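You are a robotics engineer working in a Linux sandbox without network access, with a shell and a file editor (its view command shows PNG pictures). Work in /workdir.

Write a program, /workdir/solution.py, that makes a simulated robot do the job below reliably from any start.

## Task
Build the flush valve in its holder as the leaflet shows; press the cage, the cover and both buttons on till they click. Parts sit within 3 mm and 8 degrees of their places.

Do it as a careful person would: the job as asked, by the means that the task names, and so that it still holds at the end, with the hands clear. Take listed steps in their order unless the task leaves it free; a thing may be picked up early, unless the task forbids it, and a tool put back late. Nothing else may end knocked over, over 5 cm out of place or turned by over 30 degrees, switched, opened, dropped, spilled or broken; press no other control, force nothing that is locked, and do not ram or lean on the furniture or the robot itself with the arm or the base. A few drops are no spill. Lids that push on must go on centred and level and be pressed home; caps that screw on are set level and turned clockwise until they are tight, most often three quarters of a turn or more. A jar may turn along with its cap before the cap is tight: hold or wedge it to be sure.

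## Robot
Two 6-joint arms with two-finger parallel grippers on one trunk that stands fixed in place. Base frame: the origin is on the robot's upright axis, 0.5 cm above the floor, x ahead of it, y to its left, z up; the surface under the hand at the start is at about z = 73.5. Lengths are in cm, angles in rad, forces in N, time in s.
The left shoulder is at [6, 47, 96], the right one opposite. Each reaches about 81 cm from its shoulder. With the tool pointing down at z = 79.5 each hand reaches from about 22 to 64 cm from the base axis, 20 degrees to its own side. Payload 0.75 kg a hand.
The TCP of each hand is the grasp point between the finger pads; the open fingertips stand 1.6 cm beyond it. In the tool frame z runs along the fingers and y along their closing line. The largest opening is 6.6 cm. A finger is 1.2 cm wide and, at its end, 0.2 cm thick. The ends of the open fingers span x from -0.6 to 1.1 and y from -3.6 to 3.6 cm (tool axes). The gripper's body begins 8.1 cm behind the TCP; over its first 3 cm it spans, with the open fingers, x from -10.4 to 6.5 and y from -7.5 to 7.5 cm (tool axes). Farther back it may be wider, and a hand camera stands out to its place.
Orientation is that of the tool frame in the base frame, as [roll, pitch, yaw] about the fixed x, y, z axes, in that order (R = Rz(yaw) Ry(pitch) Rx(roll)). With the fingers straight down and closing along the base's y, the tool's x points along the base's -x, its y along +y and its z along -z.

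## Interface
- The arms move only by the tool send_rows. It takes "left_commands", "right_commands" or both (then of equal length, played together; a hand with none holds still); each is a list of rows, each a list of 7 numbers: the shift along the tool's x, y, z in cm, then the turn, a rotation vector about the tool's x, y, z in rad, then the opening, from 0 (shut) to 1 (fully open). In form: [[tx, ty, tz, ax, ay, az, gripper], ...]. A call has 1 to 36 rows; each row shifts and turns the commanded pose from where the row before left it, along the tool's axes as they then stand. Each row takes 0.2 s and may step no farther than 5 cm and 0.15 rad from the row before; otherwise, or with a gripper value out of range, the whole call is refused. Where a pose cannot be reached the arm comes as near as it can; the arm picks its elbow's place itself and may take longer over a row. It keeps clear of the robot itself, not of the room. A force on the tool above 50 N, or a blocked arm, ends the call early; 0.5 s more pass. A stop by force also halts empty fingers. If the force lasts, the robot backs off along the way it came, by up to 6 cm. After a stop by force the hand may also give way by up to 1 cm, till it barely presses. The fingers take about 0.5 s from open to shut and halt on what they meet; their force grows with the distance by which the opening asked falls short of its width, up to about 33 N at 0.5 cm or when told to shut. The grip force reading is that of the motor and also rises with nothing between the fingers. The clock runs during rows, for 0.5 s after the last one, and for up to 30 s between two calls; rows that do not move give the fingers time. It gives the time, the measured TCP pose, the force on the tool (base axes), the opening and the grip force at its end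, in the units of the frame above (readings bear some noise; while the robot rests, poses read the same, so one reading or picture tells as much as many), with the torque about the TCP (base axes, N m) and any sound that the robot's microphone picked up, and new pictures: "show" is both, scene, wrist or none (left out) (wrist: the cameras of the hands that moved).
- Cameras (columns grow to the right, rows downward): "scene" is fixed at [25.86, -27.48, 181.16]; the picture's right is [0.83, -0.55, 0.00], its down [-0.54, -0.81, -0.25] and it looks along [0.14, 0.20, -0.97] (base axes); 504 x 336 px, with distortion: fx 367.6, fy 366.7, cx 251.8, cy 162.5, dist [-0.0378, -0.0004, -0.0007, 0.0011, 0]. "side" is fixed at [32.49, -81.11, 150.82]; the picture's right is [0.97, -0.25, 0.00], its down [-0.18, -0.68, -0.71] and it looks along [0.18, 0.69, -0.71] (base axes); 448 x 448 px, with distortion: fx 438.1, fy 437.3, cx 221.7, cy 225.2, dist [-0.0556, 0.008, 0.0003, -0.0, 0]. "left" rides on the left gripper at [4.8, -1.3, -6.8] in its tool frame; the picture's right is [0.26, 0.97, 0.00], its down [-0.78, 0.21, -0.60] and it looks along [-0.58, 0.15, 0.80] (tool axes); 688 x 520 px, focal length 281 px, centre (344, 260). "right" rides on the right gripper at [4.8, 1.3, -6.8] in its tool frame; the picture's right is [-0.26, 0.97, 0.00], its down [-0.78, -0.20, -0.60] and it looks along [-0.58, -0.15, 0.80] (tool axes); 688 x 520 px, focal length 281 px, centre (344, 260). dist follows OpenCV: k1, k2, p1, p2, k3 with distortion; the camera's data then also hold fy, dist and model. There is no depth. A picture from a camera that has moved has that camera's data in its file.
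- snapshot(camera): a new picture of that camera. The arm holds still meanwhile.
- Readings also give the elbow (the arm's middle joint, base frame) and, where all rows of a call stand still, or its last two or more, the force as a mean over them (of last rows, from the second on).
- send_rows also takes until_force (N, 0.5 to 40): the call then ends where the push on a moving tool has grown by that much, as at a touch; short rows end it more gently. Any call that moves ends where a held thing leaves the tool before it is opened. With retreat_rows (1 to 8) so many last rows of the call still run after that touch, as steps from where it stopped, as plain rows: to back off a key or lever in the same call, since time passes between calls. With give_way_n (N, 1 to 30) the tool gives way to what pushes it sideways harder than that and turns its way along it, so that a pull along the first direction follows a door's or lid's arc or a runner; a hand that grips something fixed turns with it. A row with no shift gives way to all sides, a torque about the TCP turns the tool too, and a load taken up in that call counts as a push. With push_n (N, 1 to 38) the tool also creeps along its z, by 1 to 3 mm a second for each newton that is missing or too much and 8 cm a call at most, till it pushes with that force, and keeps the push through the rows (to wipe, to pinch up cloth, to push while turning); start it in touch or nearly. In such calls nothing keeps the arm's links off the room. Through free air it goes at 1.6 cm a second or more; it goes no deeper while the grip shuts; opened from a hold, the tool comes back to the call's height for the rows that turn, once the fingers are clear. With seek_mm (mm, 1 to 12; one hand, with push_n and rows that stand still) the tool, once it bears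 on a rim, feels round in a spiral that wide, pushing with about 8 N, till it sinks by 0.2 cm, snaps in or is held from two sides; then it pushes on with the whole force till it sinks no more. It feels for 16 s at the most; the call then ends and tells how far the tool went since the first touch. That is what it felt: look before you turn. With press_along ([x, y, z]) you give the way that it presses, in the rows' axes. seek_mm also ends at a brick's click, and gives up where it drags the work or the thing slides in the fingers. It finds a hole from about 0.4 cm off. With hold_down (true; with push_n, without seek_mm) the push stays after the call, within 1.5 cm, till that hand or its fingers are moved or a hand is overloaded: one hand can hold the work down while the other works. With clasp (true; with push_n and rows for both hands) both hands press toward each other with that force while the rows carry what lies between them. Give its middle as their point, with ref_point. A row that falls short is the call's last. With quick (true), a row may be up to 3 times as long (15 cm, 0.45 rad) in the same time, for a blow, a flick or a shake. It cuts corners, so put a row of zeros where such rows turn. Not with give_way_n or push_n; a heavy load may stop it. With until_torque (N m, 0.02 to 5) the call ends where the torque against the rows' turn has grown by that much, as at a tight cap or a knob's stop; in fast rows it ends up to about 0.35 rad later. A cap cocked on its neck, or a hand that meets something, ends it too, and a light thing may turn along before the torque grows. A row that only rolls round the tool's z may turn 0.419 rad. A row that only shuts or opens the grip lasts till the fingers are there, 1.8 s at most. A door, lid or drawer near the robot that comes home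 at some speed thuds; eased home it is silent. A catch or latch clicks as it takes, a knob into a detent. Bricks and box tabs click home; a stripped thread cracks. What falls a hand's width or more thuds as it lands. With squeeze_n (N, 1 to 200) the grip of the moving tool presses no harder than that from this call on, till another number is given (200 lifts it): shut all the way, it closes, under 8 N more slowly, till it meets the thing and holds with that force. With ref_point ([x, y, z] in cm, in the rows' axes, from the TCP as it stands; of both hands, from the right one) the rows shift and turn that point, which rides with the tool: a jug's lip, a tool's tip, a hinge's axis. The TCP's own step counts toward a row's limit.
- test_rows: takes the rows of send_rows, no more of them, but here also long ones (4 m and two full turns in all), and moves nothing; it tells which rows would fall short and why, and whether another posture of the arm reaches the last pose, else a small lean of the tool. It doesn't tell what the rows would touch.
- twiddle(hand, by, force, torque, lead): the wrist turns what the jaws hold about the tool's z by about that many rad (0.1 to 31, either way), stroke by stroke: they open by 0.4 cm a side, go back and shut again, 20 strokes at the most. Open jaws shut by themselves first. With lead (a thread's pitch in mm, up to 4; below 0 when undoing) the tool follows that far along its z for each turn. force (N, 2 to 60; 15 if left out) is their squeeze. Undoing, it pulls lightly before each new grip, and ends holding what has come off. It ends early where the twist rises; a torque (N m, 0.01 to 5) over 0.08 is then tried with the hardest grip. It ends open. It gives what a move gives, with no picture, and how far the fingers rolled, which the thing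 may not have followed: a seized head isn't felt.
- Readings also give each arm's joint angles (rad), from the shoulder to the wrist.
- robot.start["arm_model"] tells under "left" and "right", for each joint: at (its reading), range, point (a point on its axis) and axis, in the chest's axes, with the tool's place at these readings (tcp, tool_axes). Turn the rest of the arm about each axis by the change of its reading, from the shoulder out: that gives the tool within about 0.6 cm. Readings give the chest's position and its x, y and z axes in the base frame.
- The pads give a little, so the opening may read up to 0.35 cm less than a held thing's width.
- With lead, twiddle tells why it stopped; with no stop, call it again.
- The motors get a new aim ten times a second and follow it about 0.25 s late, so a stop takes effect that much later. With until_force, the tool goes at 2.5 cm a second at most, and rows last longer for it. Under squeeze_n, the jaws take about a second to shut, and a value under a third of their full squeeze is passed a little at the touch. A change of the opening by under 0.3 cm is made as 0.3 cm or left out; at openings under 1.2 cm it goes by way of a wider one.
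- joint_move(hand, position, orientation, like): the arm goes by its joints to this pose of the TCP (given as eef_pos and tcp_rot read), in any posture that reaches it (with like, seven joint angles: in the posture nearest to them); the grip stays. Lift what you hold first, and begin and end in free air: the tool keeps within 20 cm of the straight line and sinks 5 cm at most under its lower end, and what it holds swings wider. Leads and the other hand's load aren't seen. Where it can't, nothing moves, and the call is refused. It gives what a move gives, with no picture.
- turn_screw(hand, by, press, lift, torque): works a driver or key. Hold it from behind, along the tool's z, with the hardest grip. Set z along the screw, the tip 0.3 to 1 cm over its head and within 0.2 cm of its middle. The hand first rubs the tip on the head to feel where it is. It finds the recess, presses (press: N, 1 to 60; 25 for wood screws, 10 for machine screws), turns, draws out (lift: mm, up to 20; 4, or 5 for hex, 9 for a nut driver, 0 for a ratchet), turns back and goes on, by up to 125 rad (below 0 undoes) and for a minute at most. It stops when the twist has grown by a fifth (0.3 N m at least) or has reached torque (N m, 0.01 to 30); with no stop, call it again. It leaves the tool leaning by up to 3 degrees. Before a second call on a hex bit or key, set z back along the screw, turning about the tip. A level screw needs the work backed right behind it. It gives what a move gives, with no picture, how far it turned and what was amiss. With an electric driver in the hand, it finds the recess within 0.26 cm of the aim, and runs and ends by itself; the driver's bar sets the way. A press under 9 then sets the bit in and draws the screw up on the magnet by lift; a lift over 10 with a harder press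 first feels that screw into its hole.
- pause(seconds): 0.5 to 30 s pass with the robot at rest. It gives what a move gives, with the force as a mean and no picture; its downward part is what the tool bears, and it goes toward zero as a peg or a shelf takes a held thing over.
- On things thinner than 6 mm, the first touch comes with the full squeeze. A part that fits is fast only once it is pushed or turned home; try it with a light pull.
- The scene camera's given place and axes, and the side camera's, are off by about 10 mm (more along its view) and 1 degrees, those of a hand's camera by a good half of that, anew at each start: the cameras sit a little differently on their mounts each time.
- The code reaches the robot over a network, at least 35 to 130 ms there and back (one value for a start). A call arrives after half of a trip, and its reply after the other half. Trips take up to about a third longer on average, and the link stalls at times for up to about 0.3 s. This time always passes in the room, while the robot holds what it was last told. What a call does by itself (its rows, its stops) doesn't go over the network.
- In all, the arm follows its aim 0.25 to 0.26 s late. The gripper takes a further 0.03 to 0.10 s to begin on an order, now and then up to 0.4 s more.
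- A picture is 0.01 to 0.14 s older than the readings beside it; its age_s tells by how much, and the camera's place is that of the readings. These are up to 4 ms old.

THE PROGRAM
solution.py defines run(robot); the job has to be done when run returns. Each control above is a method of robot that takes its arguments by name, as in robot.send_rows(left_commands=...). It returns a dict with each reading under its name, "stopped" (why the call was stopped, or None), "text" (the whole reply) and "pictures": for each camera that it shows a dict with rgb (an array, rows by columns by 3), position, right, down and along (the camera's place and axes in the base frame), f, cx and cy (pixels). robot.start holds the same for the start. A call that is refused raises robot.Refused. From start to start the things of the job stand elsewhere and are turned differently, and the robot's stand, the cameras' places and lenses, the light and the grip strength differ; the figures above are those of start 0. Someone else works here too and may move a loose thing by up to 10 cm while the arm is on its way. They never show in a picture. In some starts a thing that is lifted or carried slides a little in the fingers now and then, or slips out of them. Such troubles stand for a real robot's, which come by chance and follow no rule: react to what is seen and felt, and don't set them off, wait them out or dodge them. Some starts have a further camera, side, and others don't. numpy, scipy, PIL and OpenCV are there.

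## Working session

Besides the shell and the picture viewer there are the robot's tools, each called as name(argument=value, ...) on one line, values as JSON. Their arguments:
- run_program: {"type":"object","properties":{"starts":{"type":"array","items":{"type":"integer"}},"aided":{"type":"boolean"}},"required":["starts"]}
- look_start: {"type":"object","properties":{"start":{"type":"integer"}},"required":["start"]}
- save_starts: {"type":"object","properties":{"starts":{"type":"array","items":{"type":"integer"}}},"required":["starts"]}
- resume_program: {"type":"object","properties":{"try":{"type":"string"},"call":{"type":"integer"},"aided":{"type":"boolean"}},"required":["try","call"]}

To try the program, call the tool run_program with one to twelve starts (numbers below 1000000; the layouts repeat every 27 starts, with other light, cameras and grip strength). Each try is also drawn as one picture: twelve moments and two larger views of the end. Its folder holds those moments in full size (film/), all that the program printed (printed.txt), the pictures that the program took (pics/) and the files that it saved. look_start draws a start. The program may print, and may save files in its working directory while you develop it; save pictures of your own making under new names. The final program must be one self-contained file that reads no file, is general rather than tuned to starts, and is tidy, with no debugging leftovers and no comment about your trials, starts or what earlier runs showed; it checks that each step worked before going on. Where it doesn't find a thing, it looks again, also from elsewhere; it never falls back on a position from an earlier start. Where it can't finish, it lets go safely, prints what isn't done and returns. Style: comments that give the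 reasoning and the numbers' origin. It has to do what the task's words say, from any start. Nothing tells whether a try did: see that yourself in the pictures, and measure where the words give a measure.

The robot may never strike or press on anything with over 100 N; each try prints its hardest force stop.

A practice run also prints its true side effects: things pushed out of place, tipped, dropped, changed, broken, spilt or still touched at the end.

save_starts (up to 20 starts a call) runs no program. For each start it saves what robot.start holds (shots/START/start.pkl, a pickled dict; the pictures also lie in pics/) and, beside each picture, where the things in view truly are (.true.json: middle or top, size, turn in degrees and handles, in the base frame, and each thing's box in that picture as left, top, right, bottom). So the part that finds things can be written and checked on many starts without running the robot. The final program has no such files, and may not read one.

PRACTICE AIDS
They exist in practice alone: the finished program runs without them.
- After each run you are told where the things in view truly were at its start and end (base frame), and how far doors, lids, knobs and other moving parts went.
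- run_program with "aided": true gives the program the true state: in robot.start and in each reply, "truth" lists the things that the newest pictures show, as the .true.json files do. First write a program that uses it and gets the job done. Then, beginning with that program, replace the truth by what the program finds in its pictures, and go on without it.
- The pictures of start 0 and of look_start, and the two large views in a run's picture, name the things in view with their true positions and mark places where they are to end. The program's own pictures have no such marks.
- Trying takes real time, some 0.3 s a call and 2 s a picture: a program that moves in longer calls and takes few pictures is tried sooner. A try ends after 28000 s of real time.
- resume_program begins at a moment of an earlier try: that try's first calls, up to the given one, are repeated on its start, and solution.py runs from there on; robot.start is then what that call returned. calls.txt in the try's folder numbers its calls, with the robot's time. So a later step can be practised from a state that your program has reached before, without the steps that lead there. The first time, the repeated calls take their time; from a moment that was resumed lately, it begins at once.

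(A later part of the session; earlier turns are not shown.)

View /tmp/a.png

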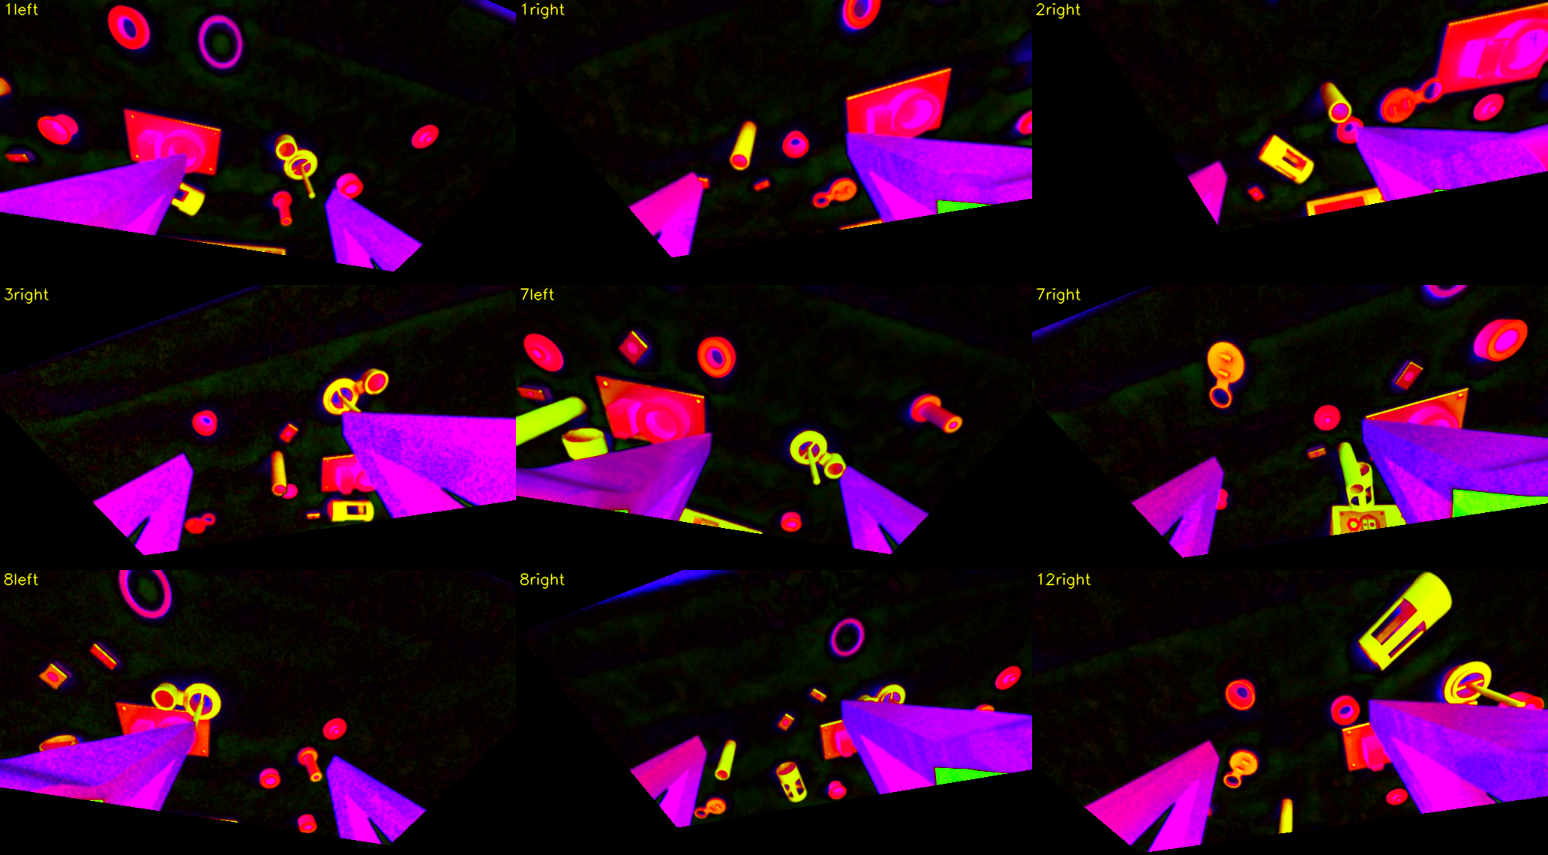

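```bash
cd /workdir && ls -la . src dev runs && cat src/a_math.py src/b_shape.py
```

```text
.:
total 44
drwxr-xr-x  8 agent agent 4096 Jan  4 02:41 .
drwxr-xr-x 22 root  root  4096 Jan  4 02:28 ..
drwxr-xr-x  2 agent agent 4096 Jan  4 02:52 dev
drwxr-xr-x  2 agent agent 4096 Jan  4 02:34 pics
drwxr-xr-x  8 agent agent 4096 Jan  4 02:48 runs
drwxr-xr-x 16 agent agent 4096 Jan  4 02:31 shots
-rw-r--r--  1 agent agent 5427 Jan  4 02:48 solution.py
drwxr-xr-x  2 agent agent 4096 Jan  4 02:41 src
drwxr-xr-x  3 agent agent 4096 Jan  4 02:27 start0

dev:
total 812
drwxr-xr-x 2 agent agent   4096 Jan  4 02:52 .
drwxr-xr-x 8 agent agent   4096 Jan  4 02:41 ..
-rw-r--r-- 1 agent agent   1275 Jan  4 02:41 ba.py
-rw-r--r-- 1 agent agent   1320 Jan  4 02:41 ba1.py
-rw-r--r-- 1 agent agent   2409 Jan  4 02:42 ba2.py
-rw-r--r-- 1 agent agent  48090 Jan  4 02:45 ba3.pkl
-rw-r--r-- 1 agent agent   1577 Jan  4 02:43 ba3.py
-rw-r--r-- 1 agent agent   4137 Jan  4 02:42 bafit.py
-rw-r--r-- 1 agent agent   3272 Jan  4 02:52 fing.py
-rw-r--r-- 1 agent agent   2544 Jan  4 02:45 kin1.py
-rw-r--r-- 1 agent agent 715749 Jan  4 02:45 mask.pkl
-rw-r--r-- 1 agent agent   3123 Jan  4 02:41 models.py
-rw-r--r-- 1 agent agent   1211 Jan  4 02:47 mont.py
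-rw-r--r-- 1 agent agent    530 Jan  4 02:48 stiff.py
-rw-r--r-- 1 agent agent   1006 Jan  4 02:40 v1.py
-rw-r--r-- 1 agent agent   4575 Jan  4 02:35 x_base.py

runs:
total 32
drwxr-xr-x 8 agent agent 4096 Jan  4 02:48 .
drwxr-xr-x 8 agent agent 4096 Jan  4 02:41 ..
drwxr-xr-x 4 agent agent 4096 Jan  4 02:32 002_start9
drwxr-xr-x 4 agent agent 4096 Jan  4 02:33 003_start9
drwxr-xr-x 4 agent agent 4096 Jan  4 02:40 004_start10
drwxr-xr-x 4 agent agent 4096 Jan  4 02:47 005_start10
drwxr-xr-x 4 agent agent 4096 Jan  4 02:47 005_start2
drwxr-xr-x 4 agent agent 4096 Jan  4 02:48 006_start10

src:
total 28
drwxr-xr-x 2 agent agent 4096 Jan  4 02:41 .
drwxr-xr-x 8 agent agent 4096 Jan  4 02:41 ..
-rw-r--r-- 1 agent agent 1793 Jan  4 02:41 a_math.py
-rw-r--r-- 1 agent agent 7188 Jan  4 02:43 b_shape.py
-rw-r--r-- 1 agent agent 7179 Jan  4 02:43 c_view.py
import itertools

import cv2
import numpy as np
from scipy.optimize import linear_sum_assignment
from scipy.spatial.transform import Rotation

# ---------------------------------------------------------------------------
# Frames. A pose is a 4 x 4 matrix; lengths are in cm and angles in rad.
# ---------------------------------------------------------------------------
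DEG = np.pi / 180
UP = np.array([0.0, 0.0, 1.0])


def rot_x(a):
    c, s = np.cos(a), np.sin(a)
    return np.array([[1, 0, 0], [0, c, -s], [0, s, c]])


def rot_y(a):
    c, s = np.cos(a), np.sin(a)
    return np.array([[c, 0, s], [0, 1, 0], [-s, 0, c]])


def rot_z(a):
    c, s = np.cos(a), np.sin(a)
    return np.array([[c, -s, 0], [s, c, 0], [0, 0, 1]])


def turn(rotvec):
    return cv2.Rodrigues(np.array(rotvec, float))[0]


def rotvec_of(R):
    return Rotation.from_matrix(R).as_rotvec()


def frame(p=(0, 0, 0), R=None):
    T = np.eye(4)
    T[:3, 3] = p
    if R is not None:
        T[:3, :3] = R
    return T


def inverse(T):
    return frame(-T[:3, :3].T @ T[:3, 3], T[:3, :3].T)


def apply(T, points):
    return np.asarray(points, float) @ T[:3, :3].T + T[:3, 3]


def nudge(six):
    """The small motion given by a shift and a rotation vector."""
    return frame(six[:3], turn(six[3:]))


def offset(A, B):
    """Shift and rotation vector from pose A to pose B, in A's axes."""
    D = inverse(A) @ B
    return np.r_[D[:3, 3], rotvec_of(D[:3, :3])]


def raised(T, height):
    return frame(height * UP) @ T


def unit(v):
    return v / (np.linalg.norm(v, axis=-1, keepdims=True) + 1e-12)


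def wrap(a, period=2 * np.pi):
    return (a + period / 2) % period - period / 2


def yaw_of(T):
    return np.arctan2(T[1, 0], T[0, 0])


def tilt_of(T):
    return np.arccos(np.clip(T[2, 2], -1, 1))
from a_math import *  #DEV


# ---------------------------------------------------------------------------
# Solids: turned profiles and blocks, with their edges and a ray test.
# ---------------------------------------------------------------------------
BLOCK_FACES = [(0, 3, 2, 1), (4, 5, 6, 7), (0, 1, 5, 4), (1, 2, 6, 5), (2, 3, 7, 6), (3, 0, 4, 7)]
BLOCK_EDGES = [(*sorted(set(f) & set(g)), i, j)
               for (i, f), (j, g) in itertools.combinations(enumerate(BLOCK_FACES), 2)
               if set(f) & set(g)]


def block(xs, ys, zs, top_xs=None, top_ys=None, yaw=0.0):
    """The eight corners of a box whose top may differ from its foot."""
    corners = [(x[i], y[j], z) for x, y, z in ((xs, ys, zs[0]), (top_xs or xs, top_ys or ys, zs[1]))
               for i, j in ((0, 0), (1, 0), (1, 1), (0, 1))]
    return np.array(corners) @ rot_z(yaw).T


class Shape:
    """A union of turned profiles and convex blocks.

    A profile is (x of its upright axis, corners (r, z) counter-clockwise).
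    """

    def __init__(self, colour, profiles=(), blocks=(), spacing=0.25, shiny=False):
        self.colour = np.log(np.array(colour, float))
        self.shiny = shiny
        self.spacing = spacing
        creases, walls, segments, planes = [], [], [], []
        for x0, corners in profiles:
            a = np.array(corners, float)
            b = np.roll(a, -1, 0)
            normal = unit(np.c_[b[:, 1] - a[:, 1], a[:, 0] - b[:, 0]])
            for k, (r, z) in enumerate(a):
                if r > 0 or b[k, 0] > 0:
                    segments.append((x0, r, z, *b[k], *normal[k]))
                    count = int(abs(b[k, 1] - z) / spacing + 0.37)
                    walls += [(x0, *(a[k] + (b[k] - a[k]) * (i + 0.5) / count), *normal[k])
                              for i in range(count)]
                if r > 0:
                    count = max(12, int(2 * np.pi * r / spacing))
                    angle = (np.arange(count) + 0.5 * k) * 2 * np.pi / count
                    out = np.c_[np.cos(angle), np.sin(angle), 0 * angle]
                    creases.append(np.stack(
                        [out * r + (x0, 0, z), np.cross(UP, out)]
                        + [out * n[0] + UP * n[1] for n in (normal[k - 1], normal[k])], 1))
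        for v in blocks:
            normal = unit(np.array([np.cross(v[c] - v[a], v[d] - v[b]) for a, b, c, d in BLOCK_FACES]))
            middle = v[np.array(BLOCK_FACES)].mean(1)
            normal *= np.sign(np.sum(normal * (middle - v.mean(0)), 1))[:, None]
            planes.append(np.c_[normal, np.sum(normal * middle, 1)])
            for a, b, i, j in BLOCK_EDGES:
                count = int(np.linalg.norm(v[b] - v[a]) / spacing + 0.37)
                rows = np.tile([v[a], unit(v[b] - v[a]), normal[i], normal[j]], (count, 1, 1))
                rows[:, 0] += np.outer((np.arange(count) + 0.5) / max(count, 1), v[b] - v[a])
                creases.append(rows)
        # Each crease sample holds its point, its direction and both faces' normals.
        self.creases = np.concatenate(creases)
        self.walls = np.array(walls).reshape(-1, 5)
        self.segments = np.array(segments).reshape(-1, 7)
        self.planes = np.array(planes).reshape(-1, 6, 4)
        self.points = self.creases[:, 0]
        self.middle = (self.points.min(0) + self.points.max(0)) / 2
        self.radius = np.linalg.norm(self.points - self.middle, axis=1).max() + spacing
        self.height = self.points[:, 2].max()

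    def edges(self, eye):
        """Points, directions and outward normals of creases and outlines, and which face the eye."""
        point, along, n1, n2 = self.creases.transpose(1, 0, 2)
        front1, front2 = (np.sum(n * (eye - point), 1) > 0 for n in (n1, n2))
        found = [(point, along, n1 * front1[:, None] + n2 * front2[:, None], front1 | front2)]
        # A turned wall's outline lies where its normal is square to the line of sight.
        x0, r, z, nr, nz = self.walls.T
        cosine = (r - nz / nr * (eye[2] - z)) / (np.hypot(eye[0] - x0, eye[1]) + 1e-9)
        for side in (-1, 1):
            angle = np.arctan2(eye[1], eye[0] - x0) + side * np.arccos(np.clip(cosine, -1, 1))
            c, s = np.cos(angle), np.sin(angle)
            found.append((np.c_[x0 + r * c, r * s, z], np.c_[-nz * c, -nz * s, nr],
                          np.c_[nr * c, nr * s, nz], (np.abs(cosine) < 0.98) & (nr > 0)))
        return [np.concatenate(column) for column in zip(*found)]

    def cast(self, eye, rays):
        """How far along each ray (in its own lengths) it meets the solid, and the normal there."""
        reach, normal = np.full(len(rays), np.inf), np.zeros((len(rays), 3))
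        to_middle = self.middle - eye
        near = np.flatnonzero(to_middle @ to_middle - np.maximum(unit(rays) @ to_middle, 0) ** 2
                              < self.radius ** 2)
        for cast, faces in ((self._cast_turned, self.segments), (self._cast_blocks, self.planes)):
            if len(near) and len(faces):
                with np.errstate(divide="ignore", invalid="ignore"):
                    t, n = cast(eye, rays[near])
                closer = t < reach[near]
                reach[near[closer]], normal[near[closer]] = t[closer], n[closer]
        return reach, normal

    def _cast_turned(self, eye, rays):
        dx, dy, dz = np.ascontiguousarray(rays.T)
        flat = dx * dx + dy * dy
        best, which = np.full(len(rays), np.inf), np.zeros(len(rays), int)
        for k, (x0, r0, z0, r1, z1, nr, nz) in enumerate(self.segments):
            ex, ey, ez = eye[0] - x0, eye[1], eye[2]
            b, c = ex * dx + ey * dy, ex * ex + ey * ey
            if abs(nr) < 1e-6:
                if nz * (ez - z0) <= 0:
                    continue
                t = (z0 - ez) / dz
                square = (flat * t + 2 * b) * t + c
                within = (square - r0 * r0) * (square - r1 * r1) <= 0
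            else:
                slope = (r1 - r0) / (z1 - z0)
                r_eye = r0 + slope * (ez - z0)
                a, b = flat - (slope * dz) ** 2, b - r_eye * slope * dz
                # Of the cone's two roots, the one where the ray enters the material.
                t = (-b - np.sign(nr) * np.sqrt(b * b - a * (c - r_eye * r_eye))) / a
                z = ez + t * dz
                within = (z - z0) * (z - z1) <= 0
            hit = within & (t > 0) & (t < best)
            best[hit], which[hit] = t[hit], k
        x0, nr, nz = self.segments[which][:, [0, 5, 6]].T
        out = unit(np.c_[eye[0] - x0 + best * dx, eye[1] + best * dy])
        return best, np.c_[out * nr[:, None], nz]

    def _cast_blocks(self, eye, rays):
        best, normal = np.full(len(rays), np.inf), np.zeros((len(rays), 3))
        for planes in self.planes:
            slope = planes[:, :3] @ rays.T
            t = (planes[:, 3] - planes[:, :3] @ eye)[:, None] / slope
            entries = np.where(slope < 0, t, -np.inf)
            entry = entries.max(0)
            hit = (entry > 0) & (entry < np.where(slope >= 0, t, np.inf).min(0)) & (entry < best)
            best[hit], normal[hit] = entry[hit], planes[entries[:, hit].argmax(0), :3]
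        return best, normal
```

```bash
cd /workdir && cat src/c_view.py dev/x_base.py dev/models.py
```

```text
from b_shape import *  #DEV


# ---------------------------------------------------------------------------
# Pictures, and the edges that a solid should show in them.
# ---------------------------------------------------------------------------
# Brightness and two colour differences, from red, green and blue.
OPPONENT = np.array([[1 / 3, 1 / 3, 1 / 3], [0.5, -0.5, 0.0], [0.29, 0.29, -0.58]], np.float32)


class Picture:
    """One picture with its lens and its gradients."""

    def __init__(self, data):
        self.rgb = np.ascontiguousarray(data["rgb"])
        self.f, self.centre = data["f"], np.array([data["cx"], data["cy"]])
        if "dist" in data:
            lens = np.array([[self.f, 0, data["cx"]], [0, data["fy"], data["cy"]], [0, 0, 1]])
            ideal = lens.copy()
            ideal[1, 1] = self.f
            self.rgb = cv2.undistort(self.rgb, lens, np.array(data["dist"], float), None, ideal)
        self.size = np.array(self.rgb.shape[1::-1])
        self.given = frame(data["position"], Rotation.from_matrix(
            np.array([data["right"], data["down"], data["along"]]).T).as_matrix())
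        image = cv2.GaussianBlur(self.rgb.astype(np.float32) @ OPPONENT.T, (0, 0), 0.7)
        self.gradients = [cv2.Scharr(image, -1, *axis, scale=1 / 32) for axis in ((1, 0), (0, 1))]
        # Most of a picture is plain, so the median gradient measures its grain.
        self.grain = 0.5 + 2.5 * float(np.median(np.abs(self.gradients[0][::3, ::3, 0])))

    def project(self, points):
        return points[..., :2] / np.maximum(points[..., 2:], 1e-3) * self.f + self.centre

    def rays(self, pixels):
        return np.c_[(pixels - self.centre) / self.f, np.ones(len(pixels))]

    def holds(self, pixels, border=3):
        return np.all((pixels > border) & (pixels < self.size - 1 - border), axis=-1)

    def strength(self, edges, pixels):
        """How strongly each expected edge shows at each of its trial pixels (edges x trials x 2)."""
        pixels = pixels.astype(np.float32)
        normal = edges.normal.astype(np.float32)
        step = sum(cv2.remap(g, pixels, None, cv2.INTER_LINEAR) * normal[:, k, None, None]
                   for k, g in enumerate(self.gradients))
        signed = np.einsum("ijk,ik->ij", step, edges.contrast)
        return np.maximum(signed, -signed * edges.either_way[:, None])


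def first_hit(solids, rays):
    """Casts rays from a camera at solids (shape, pose in the camera, scale)."""
    reach, which = np.full(len(rays), np.inf), np.full(len(rays), -1)
    normal = np.zeros((len(rays), 3))
    for k, (shape, T, scale) in enumerate(solids):
        t, n = shape.cast(inverse(T)[:3, 3] / scale, rays @ T[:3, :3] / scale)
        closer = t < reach
        reach[closer], which[closer], normal[closer] = t[closer], k, n[closer] @ T[:3, :3].T
    return reach, which, normal


class Edges:
    """The edge samples of one solid that a camera can see, with the contrast to expect."""

    def __init__(self, picture, solid, solids, up, backdrop, most=500):
        shape, T, scale = solid
        local, along, out, keep = shape.edges(inverse(T)[:3, 3] / scale)
        point = apply(T, local * scale)
        keep &= (point[:, 2] > 1.5) & picture.holds(picture.project(point))
        index = np.flatnonzero(keep)
        index = index[np.linspace(0, len(index) - 1, min(len(index), 2 * most)).astype(int)]
        # A sample lifted 0.2 mm off its edge is in view if nothing lies before it.
        lifted = apply(T, (local[index] + 0.02 * out[index]) * scale)
        index = index[first_hit(solids, lifted)[0] > 0.998]
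        point = point[index]
        pixel = picture.project(point)
        run = (picture.project(point + 0.01 * along[index] @ T[:3, :3].T) - pixel) / 0.01
        normal = unit(run)[:, ::-1] * (1, -1)
        # The faces 1.5 px to either side tell the colour step. Light comes from above:
        # upright walls are about 0.4 darker in log brightness than level faces.
        colours = np.array([s[0].colour for s in solids] + [np.log(backdrop)])
        shiny = np.array([s[0].shiny for s in solids] + [False])
        reach, which, face = (a.reshape(2, len(index), *a.shape[1:]) for a in first_hit(
            solids, picture.rays(np.r_[pixel + 1.5 * normal, pixel - 1.5 * normal])))
        shade = np.where(which < 0, 0, 0.4 * (face @ up - 1))
        colour = (colours[which] + shade[..., None]) @ OPPONENT.T
        step = colour[0] - colour[1]
        tinted = np.linalg.norm(step[:, 1:], axis=1) > 0.3
        either_way = ~tinted & ((np.abs(step[:, 0]) < 0.3) | shiny[which].any(0))
        step[:, 0] = np.where(either_way, np.copysign(0.4, step[:, 0]), step[:, 0] * np.where(tinted, 0.4, 1))
        # Creases inside one smooth face (where two pieces of the model meet) don't show.
        with np.errstate(invalid="ignore"):
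            seen = ((which[0] != which[1]) | (np.sum(face[0] * face[1], 1) < 0.9)
                    | (np.abs(reach[0] - reach[1]) > 0.5) | shape.shiny)
        self.index, self.local, self.pixel = index[seen], local[index[seen]], pixel[seen]
        self.normal = normal[seen]
        self.contrast = unit(step[seen]).astype(np.float32)
        self.either_way = either_way[seen].astype(np.float32)
        # Samples closer together than 3 px see the same pixels and share their say.
        self.weight = np.minimum(1, np.linalg.norm(run[seen], axis=1) * shape.spacing / 3)

    def match(self, picture, pixel, span):
        """For each sample, the way along its normal to the likeliest edge, and how clear that is."""
        steps = np.arange(-int(span) - 2, int(span) + 3)
        strength = picture.strength(self, pixel[:, None] + steps[:, None] * self.normal[:, None])
        before, here, after = strength[:, :-2], strength[:, 1:-1], strength[:, 2:]
        peak = (here >= before) & (here > after) & (here > 0)
        way = steps[1:-1] + np.where(peak, (after - before) / (2 * (2 * here - before - after) + 1e-9), 0)
        merit = np.where(peak, np.sqrt(np.abs(here)), 0) * np.exp(-(way / span) ** 2)
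        best = np.arange(len(pixel)), merit.argmax(1)
        return way[best], peak[best] * here[best] ** 2 / (here[best] ** 2 + picture.grain ** 2)

    def shift_scores(self, picture, span, stride=1.5):
        """The share of the edges found when all are shifted alike, over a square of shifts."""
        steps = np.arange(-int(span / stride), int(span / stride) + 1) * stride
        shifts = np.stack(np.meshgrid(steps, steps), -1).reshape(-1, 2)
        strength = np.maximum(picture.strength(self, self.pixel[:, None] + shifts), 0)
        score = self.weight @ (strength / (strength + 2 * picture.grain)) / self.weight.sum()
        return shifts, score.reshape(len(steps), -1)


def pixel_motion(picture, T, local):
    """How the pixels of a solid's points move with a nudge of its pose (points x 2 x 6)."""
    point = apply(T, local)
    lens = np.zeros((len(point), 2, 3))
    lens[:, 0, 0] = lens[:, 1, 1] = 1
    lens[:, :, 2] = -point[:, :2] / point[:, 2:]
    shift = (lens * (picture.f / point[:, 2, None, None])) @ T[:3, :3]
    return np.concatenate([shift, np.cross(local[:, None], shift)], 2)
import numpy as np, time, pickle
from scipy.spatial.transform import Rotation as Rot
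def pose(r,h): return np.array(r[h+'_eef_pos'],float), Rot.from_euler('xyz',r[h+'_tcp_rot']).as_matrix()
DOWN=np.diag([-1.,1,-1])
def Rx(a): return Rot.from_euler('x',a,degrees=True).as_matrix()
def Ry(a): return Rot.from_euler('y',a,degrees=True).as_matrix()
def Rz(a): return Rot.from_euler('z',a,degrees=True).as_matrix()
SH={'left':np.array([6,47,96.]),'right':np.array([6,-47,96.])}
def lean(h,p,tilt,roll=0,daz=0):
    d=np.array(p)-SH[h]; az=np.degrees(np.arctan2(d[1],d[0]))+daz
    return Rz(az)@Ry(-tilt)@DOWN@Rz(roll)
def reach(h,p,R): return np.linalg.norm(np.array(p)-20*R[:,2]-SH[h])
def rows_to(p0,R0,p1,R1,g,step=3.0):
    rv=Rot.from_matrix(R0.T@R1).as_rotvec()
    n=int(max(1,np.ceil(np.linalg.norm(p1-p0)/step),np.ceil(np.linalg.norm(rv)/0.12)))
    rows=[];R=R0
    for i in range(n):
        rows.append([*(R.T@(p1-p0)/n),*(rv/n),g]); R=R@Rot.from_rotvec(rv/n).as_matrix()
    return [[float(x) for x in r] for r in rows]
class X:
    def __init__(s,robot):
        s.robot=robot; s.r=robot.start; s.cmd={h:pose(s.r,h) for h in SH}; s.g={h:1.0 for h in SH}; s.log=[]; s.truth={}
        s.take(s.r,'start')
    def take(s,r,tag):
        for t in r.get('truth',[]): s.truth[t['name']]=t
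        if 'left_eef_pos' in r: s.r=r
        s.log.append((tag,dict(s.r,**r),dict(s.cmd)))
    def go(s,h,p,R=None,g=None,step=3.0,tag='',**k):
        p=np.array(p,float)
        if R is None: R=s.cmd[h][1]
        if g is not None: s.g[h]=g
        if reach(h,p,R)>59.5: print('UNREACHABLE',h,p,reach(h,p,R)); return s.r
        rows=rows_to(*s.cmd[h],p,R,s.g[h],step)
        while len(rows)>36:
            s.robot.send_rows(**{h+'_commands':rows[:36]}); rows=rows[36:]
        r=s.robot.send_rows(**{h+'_commands':rows},**k)
        s.cmd[h]=(p,R)
        s.take(r,tag)
        q,Q=pose(r,h)
        print(len(s.log)-1,tag,h,'cmd',np.round(p,2),'err',np.round(q-p,2),np.round(np.degrees(Rot.from_matrix(Q@R.T).as_rotvec()),2),r['stopped'],r[h+'_force'],r[h+'_finger_gap'],r[h+'_gripper_force'],r['time_s'],r[h+'_joint angles'],{k:v for k,v in r.items() if not k.startswith(('left','right','chest')) and k not in ('text','stopped','time_s','truth','pictures')})
        return r
    def snap(s,c,tag=''):
        r=s.robot.snapshot(camera=c); s.take(r,tag); return r
    def save(s): pickle.dump(s.log,open('log.pkl','wb'))
L1=np.hypot(5.955,30);A1=np.arctan2(5.955,30);L2=30.;L3=19.97
def ry(a): c,s=np.cos(a),np.sin(a); return np.array([[c,0,s],[0,1,0],[-s,0,c]])
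def rz(a): c,s=np.cos(a),np.sin(a); return np.array([[c,-s,0],[s,c,0],[0,0,1]])
def fk(h,q):
    B=rz(q[0]);F=B@ry(q[1]+q[2]);R=F@rz(q[3])@ry(q[4])@rz(q[5])
    return SH[h]+L1*(B@ry(q[1]+A1))[:,2]+L2*F[:,2]+L3*R[:,2],R
def ik(h,p,R):
    d=p-L3*R[:,2]-SH[h];D=np.linalg.norm(d)
    if D>60.5: return None
    az=np.arctan2(d[1],d[0]);ph=np.arctan2(np.hypot(d[0],d[1]),d[2])
    a1=ph-np.arccos((L1**2+D*D-L2**2)/(2*L1*D));a2=ph+np.arccos((L2**2+D*D-L1**2)/(2*L2*D))
    M=(rz(az)@ry(a2)).T@R
    return np.array([az,a1-A1,a2-a1+A1,np.arctan2(M[1,2],M[0,2]),np.arccos(M[2,2]),np.arctan2(M[2,1],-M[2,0])])
HULL=np.array([[0,3.3,1.2,.7],[0,-3.3,1.2,.7],[0,4.3,-3,1.8],[0,-4.3,-3,1.8],[0,5,-6,2.5],[0,-5,-6,2.5],[0,5,-9.5,3.5],[0,-5,-9.5,3.5],[0,0,-10,4],[5.3,1.4,-7.5,1.8],[5.3,-1.4,-7.5,1.8],[-8.6,0,-11.5,3.2],[0,0,-15,4],[0,0,-20,4]])
def clear(p,R,things,zt):
    C=p+HULL[:,:3]@R.T; m=(C[:,2]-HULL[:,3]-zt).min()
    for x,y,r,top in things:
        dr=np.maximum(np.hypot(C[:,0]-x,C[:,1]-y)-r,0);dz=np.maximum(C[:,2]-top,0)
        m=min(m,(np.hypot(dr,dz)-HULL[:,3]).min())
    m=min(m,((69-C[:,0])*0.81+(C[:,2]-zt)*0.58-HULL[:,3]).min())
    return m
def goq(x,h,qs,g=None,tag='',**k):
    if g is not None: x.g[h]=g
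    q0=ik(h,*x.cmd[h]); rows=[]; cur=x.cmd[h]
    for q in qs:
        n=int(max(1,np.ceil(np.max(np.abs(q-q0)/[.06,.06,.08,.2,.13,.13]))))
        for i in range(n):
            nx=fk(h,q0+(q-q0)*(i+1)/n); rows+=rows_to(*cur,*nx,x.g[h],4.9); cur=nx
        q0=q
    while len(rows)>36:
        r=x.robot.send_rows(**{h+'_commands':rows[:36]}); rows=rows[36:]
        if r['stopped']: print(r['stopped'])
    r=x.robot.send_rows(**{h+'_commands':rows},**k); x.cmd[h]=cur; x.take(r,tag)
    if r['stopped']: print(r['stopped'])
    return r
def mount(x,h):
    p,R=pose(x.log[0][1],h); c=x.log[0][1]['pictures'][h]
    return R.T@(c['position']-p), R.T@np.array([c['right'],c['down'],c['along']]).T
def raised(h,q,z=102):
    q=q.copy()
    while fk(h,q)[0][2]<z: q[1]-=0.02
    return q
import sys; sys.path.insert(0,'/workdir/src')
from b_shape import *
def ring(ri,ro,h,c): return [(ri+c,0),(ro-c,0),(ro,c),(ro,h-c),(ro-c,h),(ri+c,h),(ri,h-c),(ri,c)]
def tube(ri,ro,z0,z1): return [(ri,z0),(ro,z0),(ro,z1),(ri,z1)]
def gasket(ri=2.2,ro=2.9,h=1.0): return Shape((28,28,28),[(0,tube(ri,ro,0,h))])
def green(ri=1.08,ro=2,h=1.97,c=.1): return Shape((45,120,60),[(0,ring(ri,ro,h,c))])
def blue(ri=1.08,ro=2,h=2.78,c=.1): return Shape((45,85,165),[(0,ring(ri,ro,h,c))])
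def seal(ri=.48,ro=2,t=.3,rh=.85,h=1.29,c=.15): return Shape((150,40,35),[(0,[(ri,0),(ro,0),(ro,t),(rh,t),(rh,h-c),(rh-c,h),(ri,h)])])
def lift(ri=.48,ro=1.9,t=1.2,rh=1.0,h=7.31,c=.2): return Shape((115,115,122),[(0,[(ri,0),(ro,0),(ro,t),(rh,t),(rh,h-c),(rh-c,h),(ri,h)])])
def pipe(ri=1.02,ro=1.23,h=12.06): return Shape((190,190,182),[(0,tube(ri,ro,0,h))])
def funnel(rs=1.3,rb=1.55,zb=1.3,ro=2,h=2.78,ri=1.78,rm=1.3,zm=1.4,rt=1.0): return Shape((35,135,130),[(0,[(rs,0),(rb,0),(rb,zb),(ro,h),(ri,h),(rm,zm),(rt,zm),(rt,zm-.3),(rs,zm-.3)])])
def seat(ri=1.65,rs=2.0,z1=1.6,rf=2.9,z2=2.2,rr=2.15,z3=2.8,c=.15,rod=.41,h=11.65,rt=.2,ht=.3,X=5.25,ro=1.55,rc=1.28,z4=.9,z5=3.3,z6=1.2,bw=.9,b0=1.6,b1=2.4,b2=2.7,sw=.15,s1=2.2):
    return Shape((190,190,182),[(0,[(ri,0),(rs,0),(rs,z1),(rf,z1),(rf,z2),(rr,z2),(rr,z3-c),(rr-c,z3),(ri,z3)]),(0,[(0,s1),(rod,s1),(rod,h-ht),(rt,h),(0,h)]),(X,[(0,z4),(ro,z4),(ro,z5),(rc,z5),(rc,z6),(0,z6)])],[block((b2,3.95),(-bw,bw),(b0,b1)),block((-sw,sw),(-1.7,1.7),(s1-.8,s1))])
def cage(ri=2.25,ro=2.55,z1=1.7,z2=6.0,h=9.09,w=.5,wi=.45):
    return Shape((190,190,182),[(0,tube(ri,ro,0,z1)),(0,tube(ri,ro,z2,h))],[np.array([(x,y,z) for z in (z1-.1,z2+.1) for x,y in ((ri-.04,-wi),(ro-.05,-w),(ro-.05,w),(ri-.04,wi))])@rot_z(a*DEG).T for a in (45,135,225,315)])
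def cover(rp=2.2,z1=.8,ro=2.66,z2=1.6,X=5.25,ri=1.3,rr=1.58,z3=.8,z4=1.6,bw=.7,z5=.8,z6=1.6,x1=-.9,x2=1.3,lw=.27,ll=.8,h=2.26):
    return Shape((115,115,122),[(0,[(0,0),(rp,0),(rp,z1),(ro,z1),(ro,z2),(0,z2)]),(X,tube(ri,rr,z3,z4))],[block((2.4,3.92),(-bw,bw),(z5+.02,z6-.03))]+[block((x-lw,x+lw),(-ll,ll),(z2,h)) for x in (x1,x2)])
def big(w=1.18,l=1.68,h=1.39,r=.6): return Shape((120,120,115),[(0,[(0,h-.01),(r,h-.01),(r,h+.01),(0,h+.01)])],[block((-w,w),(-l,l),(0,h))],.15,True)
def small(w=.74,l=1.68,h=1.39,r=.33): return big(w,l,h,r)
def holder(ri=2.15,ro=3.3,t=.4,h=3.6,rr=3.05,d=.25,x0=-4.5,x1=9.5,w=4.5,X=5.25,bw=1.3,bl=2.2,bh=4.0,gw=.9,g0=1.65,g1=2.1,g2=2.0,gh=5.0,g3=2.2,e=1.0,sr=.4):
    return Shape((60,60,64),[(0,[(ri,t),(ro,t),(ro,h),(rr,h),(rr,h-d),(ri,h-d)])],[block((x0,x1),(-w,w),(0,t)),block((X-bw,X+bw),(-bl,bl),(t,bh))]+[block((X-gw,X+gw),(g0*s,g1*s),(bh,gh),None,(g2*s,g3*s)) for s in (1,-1)],.35,True)
MODELS=dict(gasket=gasket,green=green,blue=blue,seal=seal,tube=lift,pipe=pipe,funnel=funnel,seat=seat,cage=cage,cover=cover,big=big,small=small,holder=holder)
NAMES={'tank gasket':'gasket','valve seat':'seat','valve seal':'seal','lift tube':'tube','green float':'green','blue float':'blue','overflow pipe':'pipe','overflow funnel':'funnel','valve cage':'cage','top cover':'cover','big button':'big','small button':'small'}
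```

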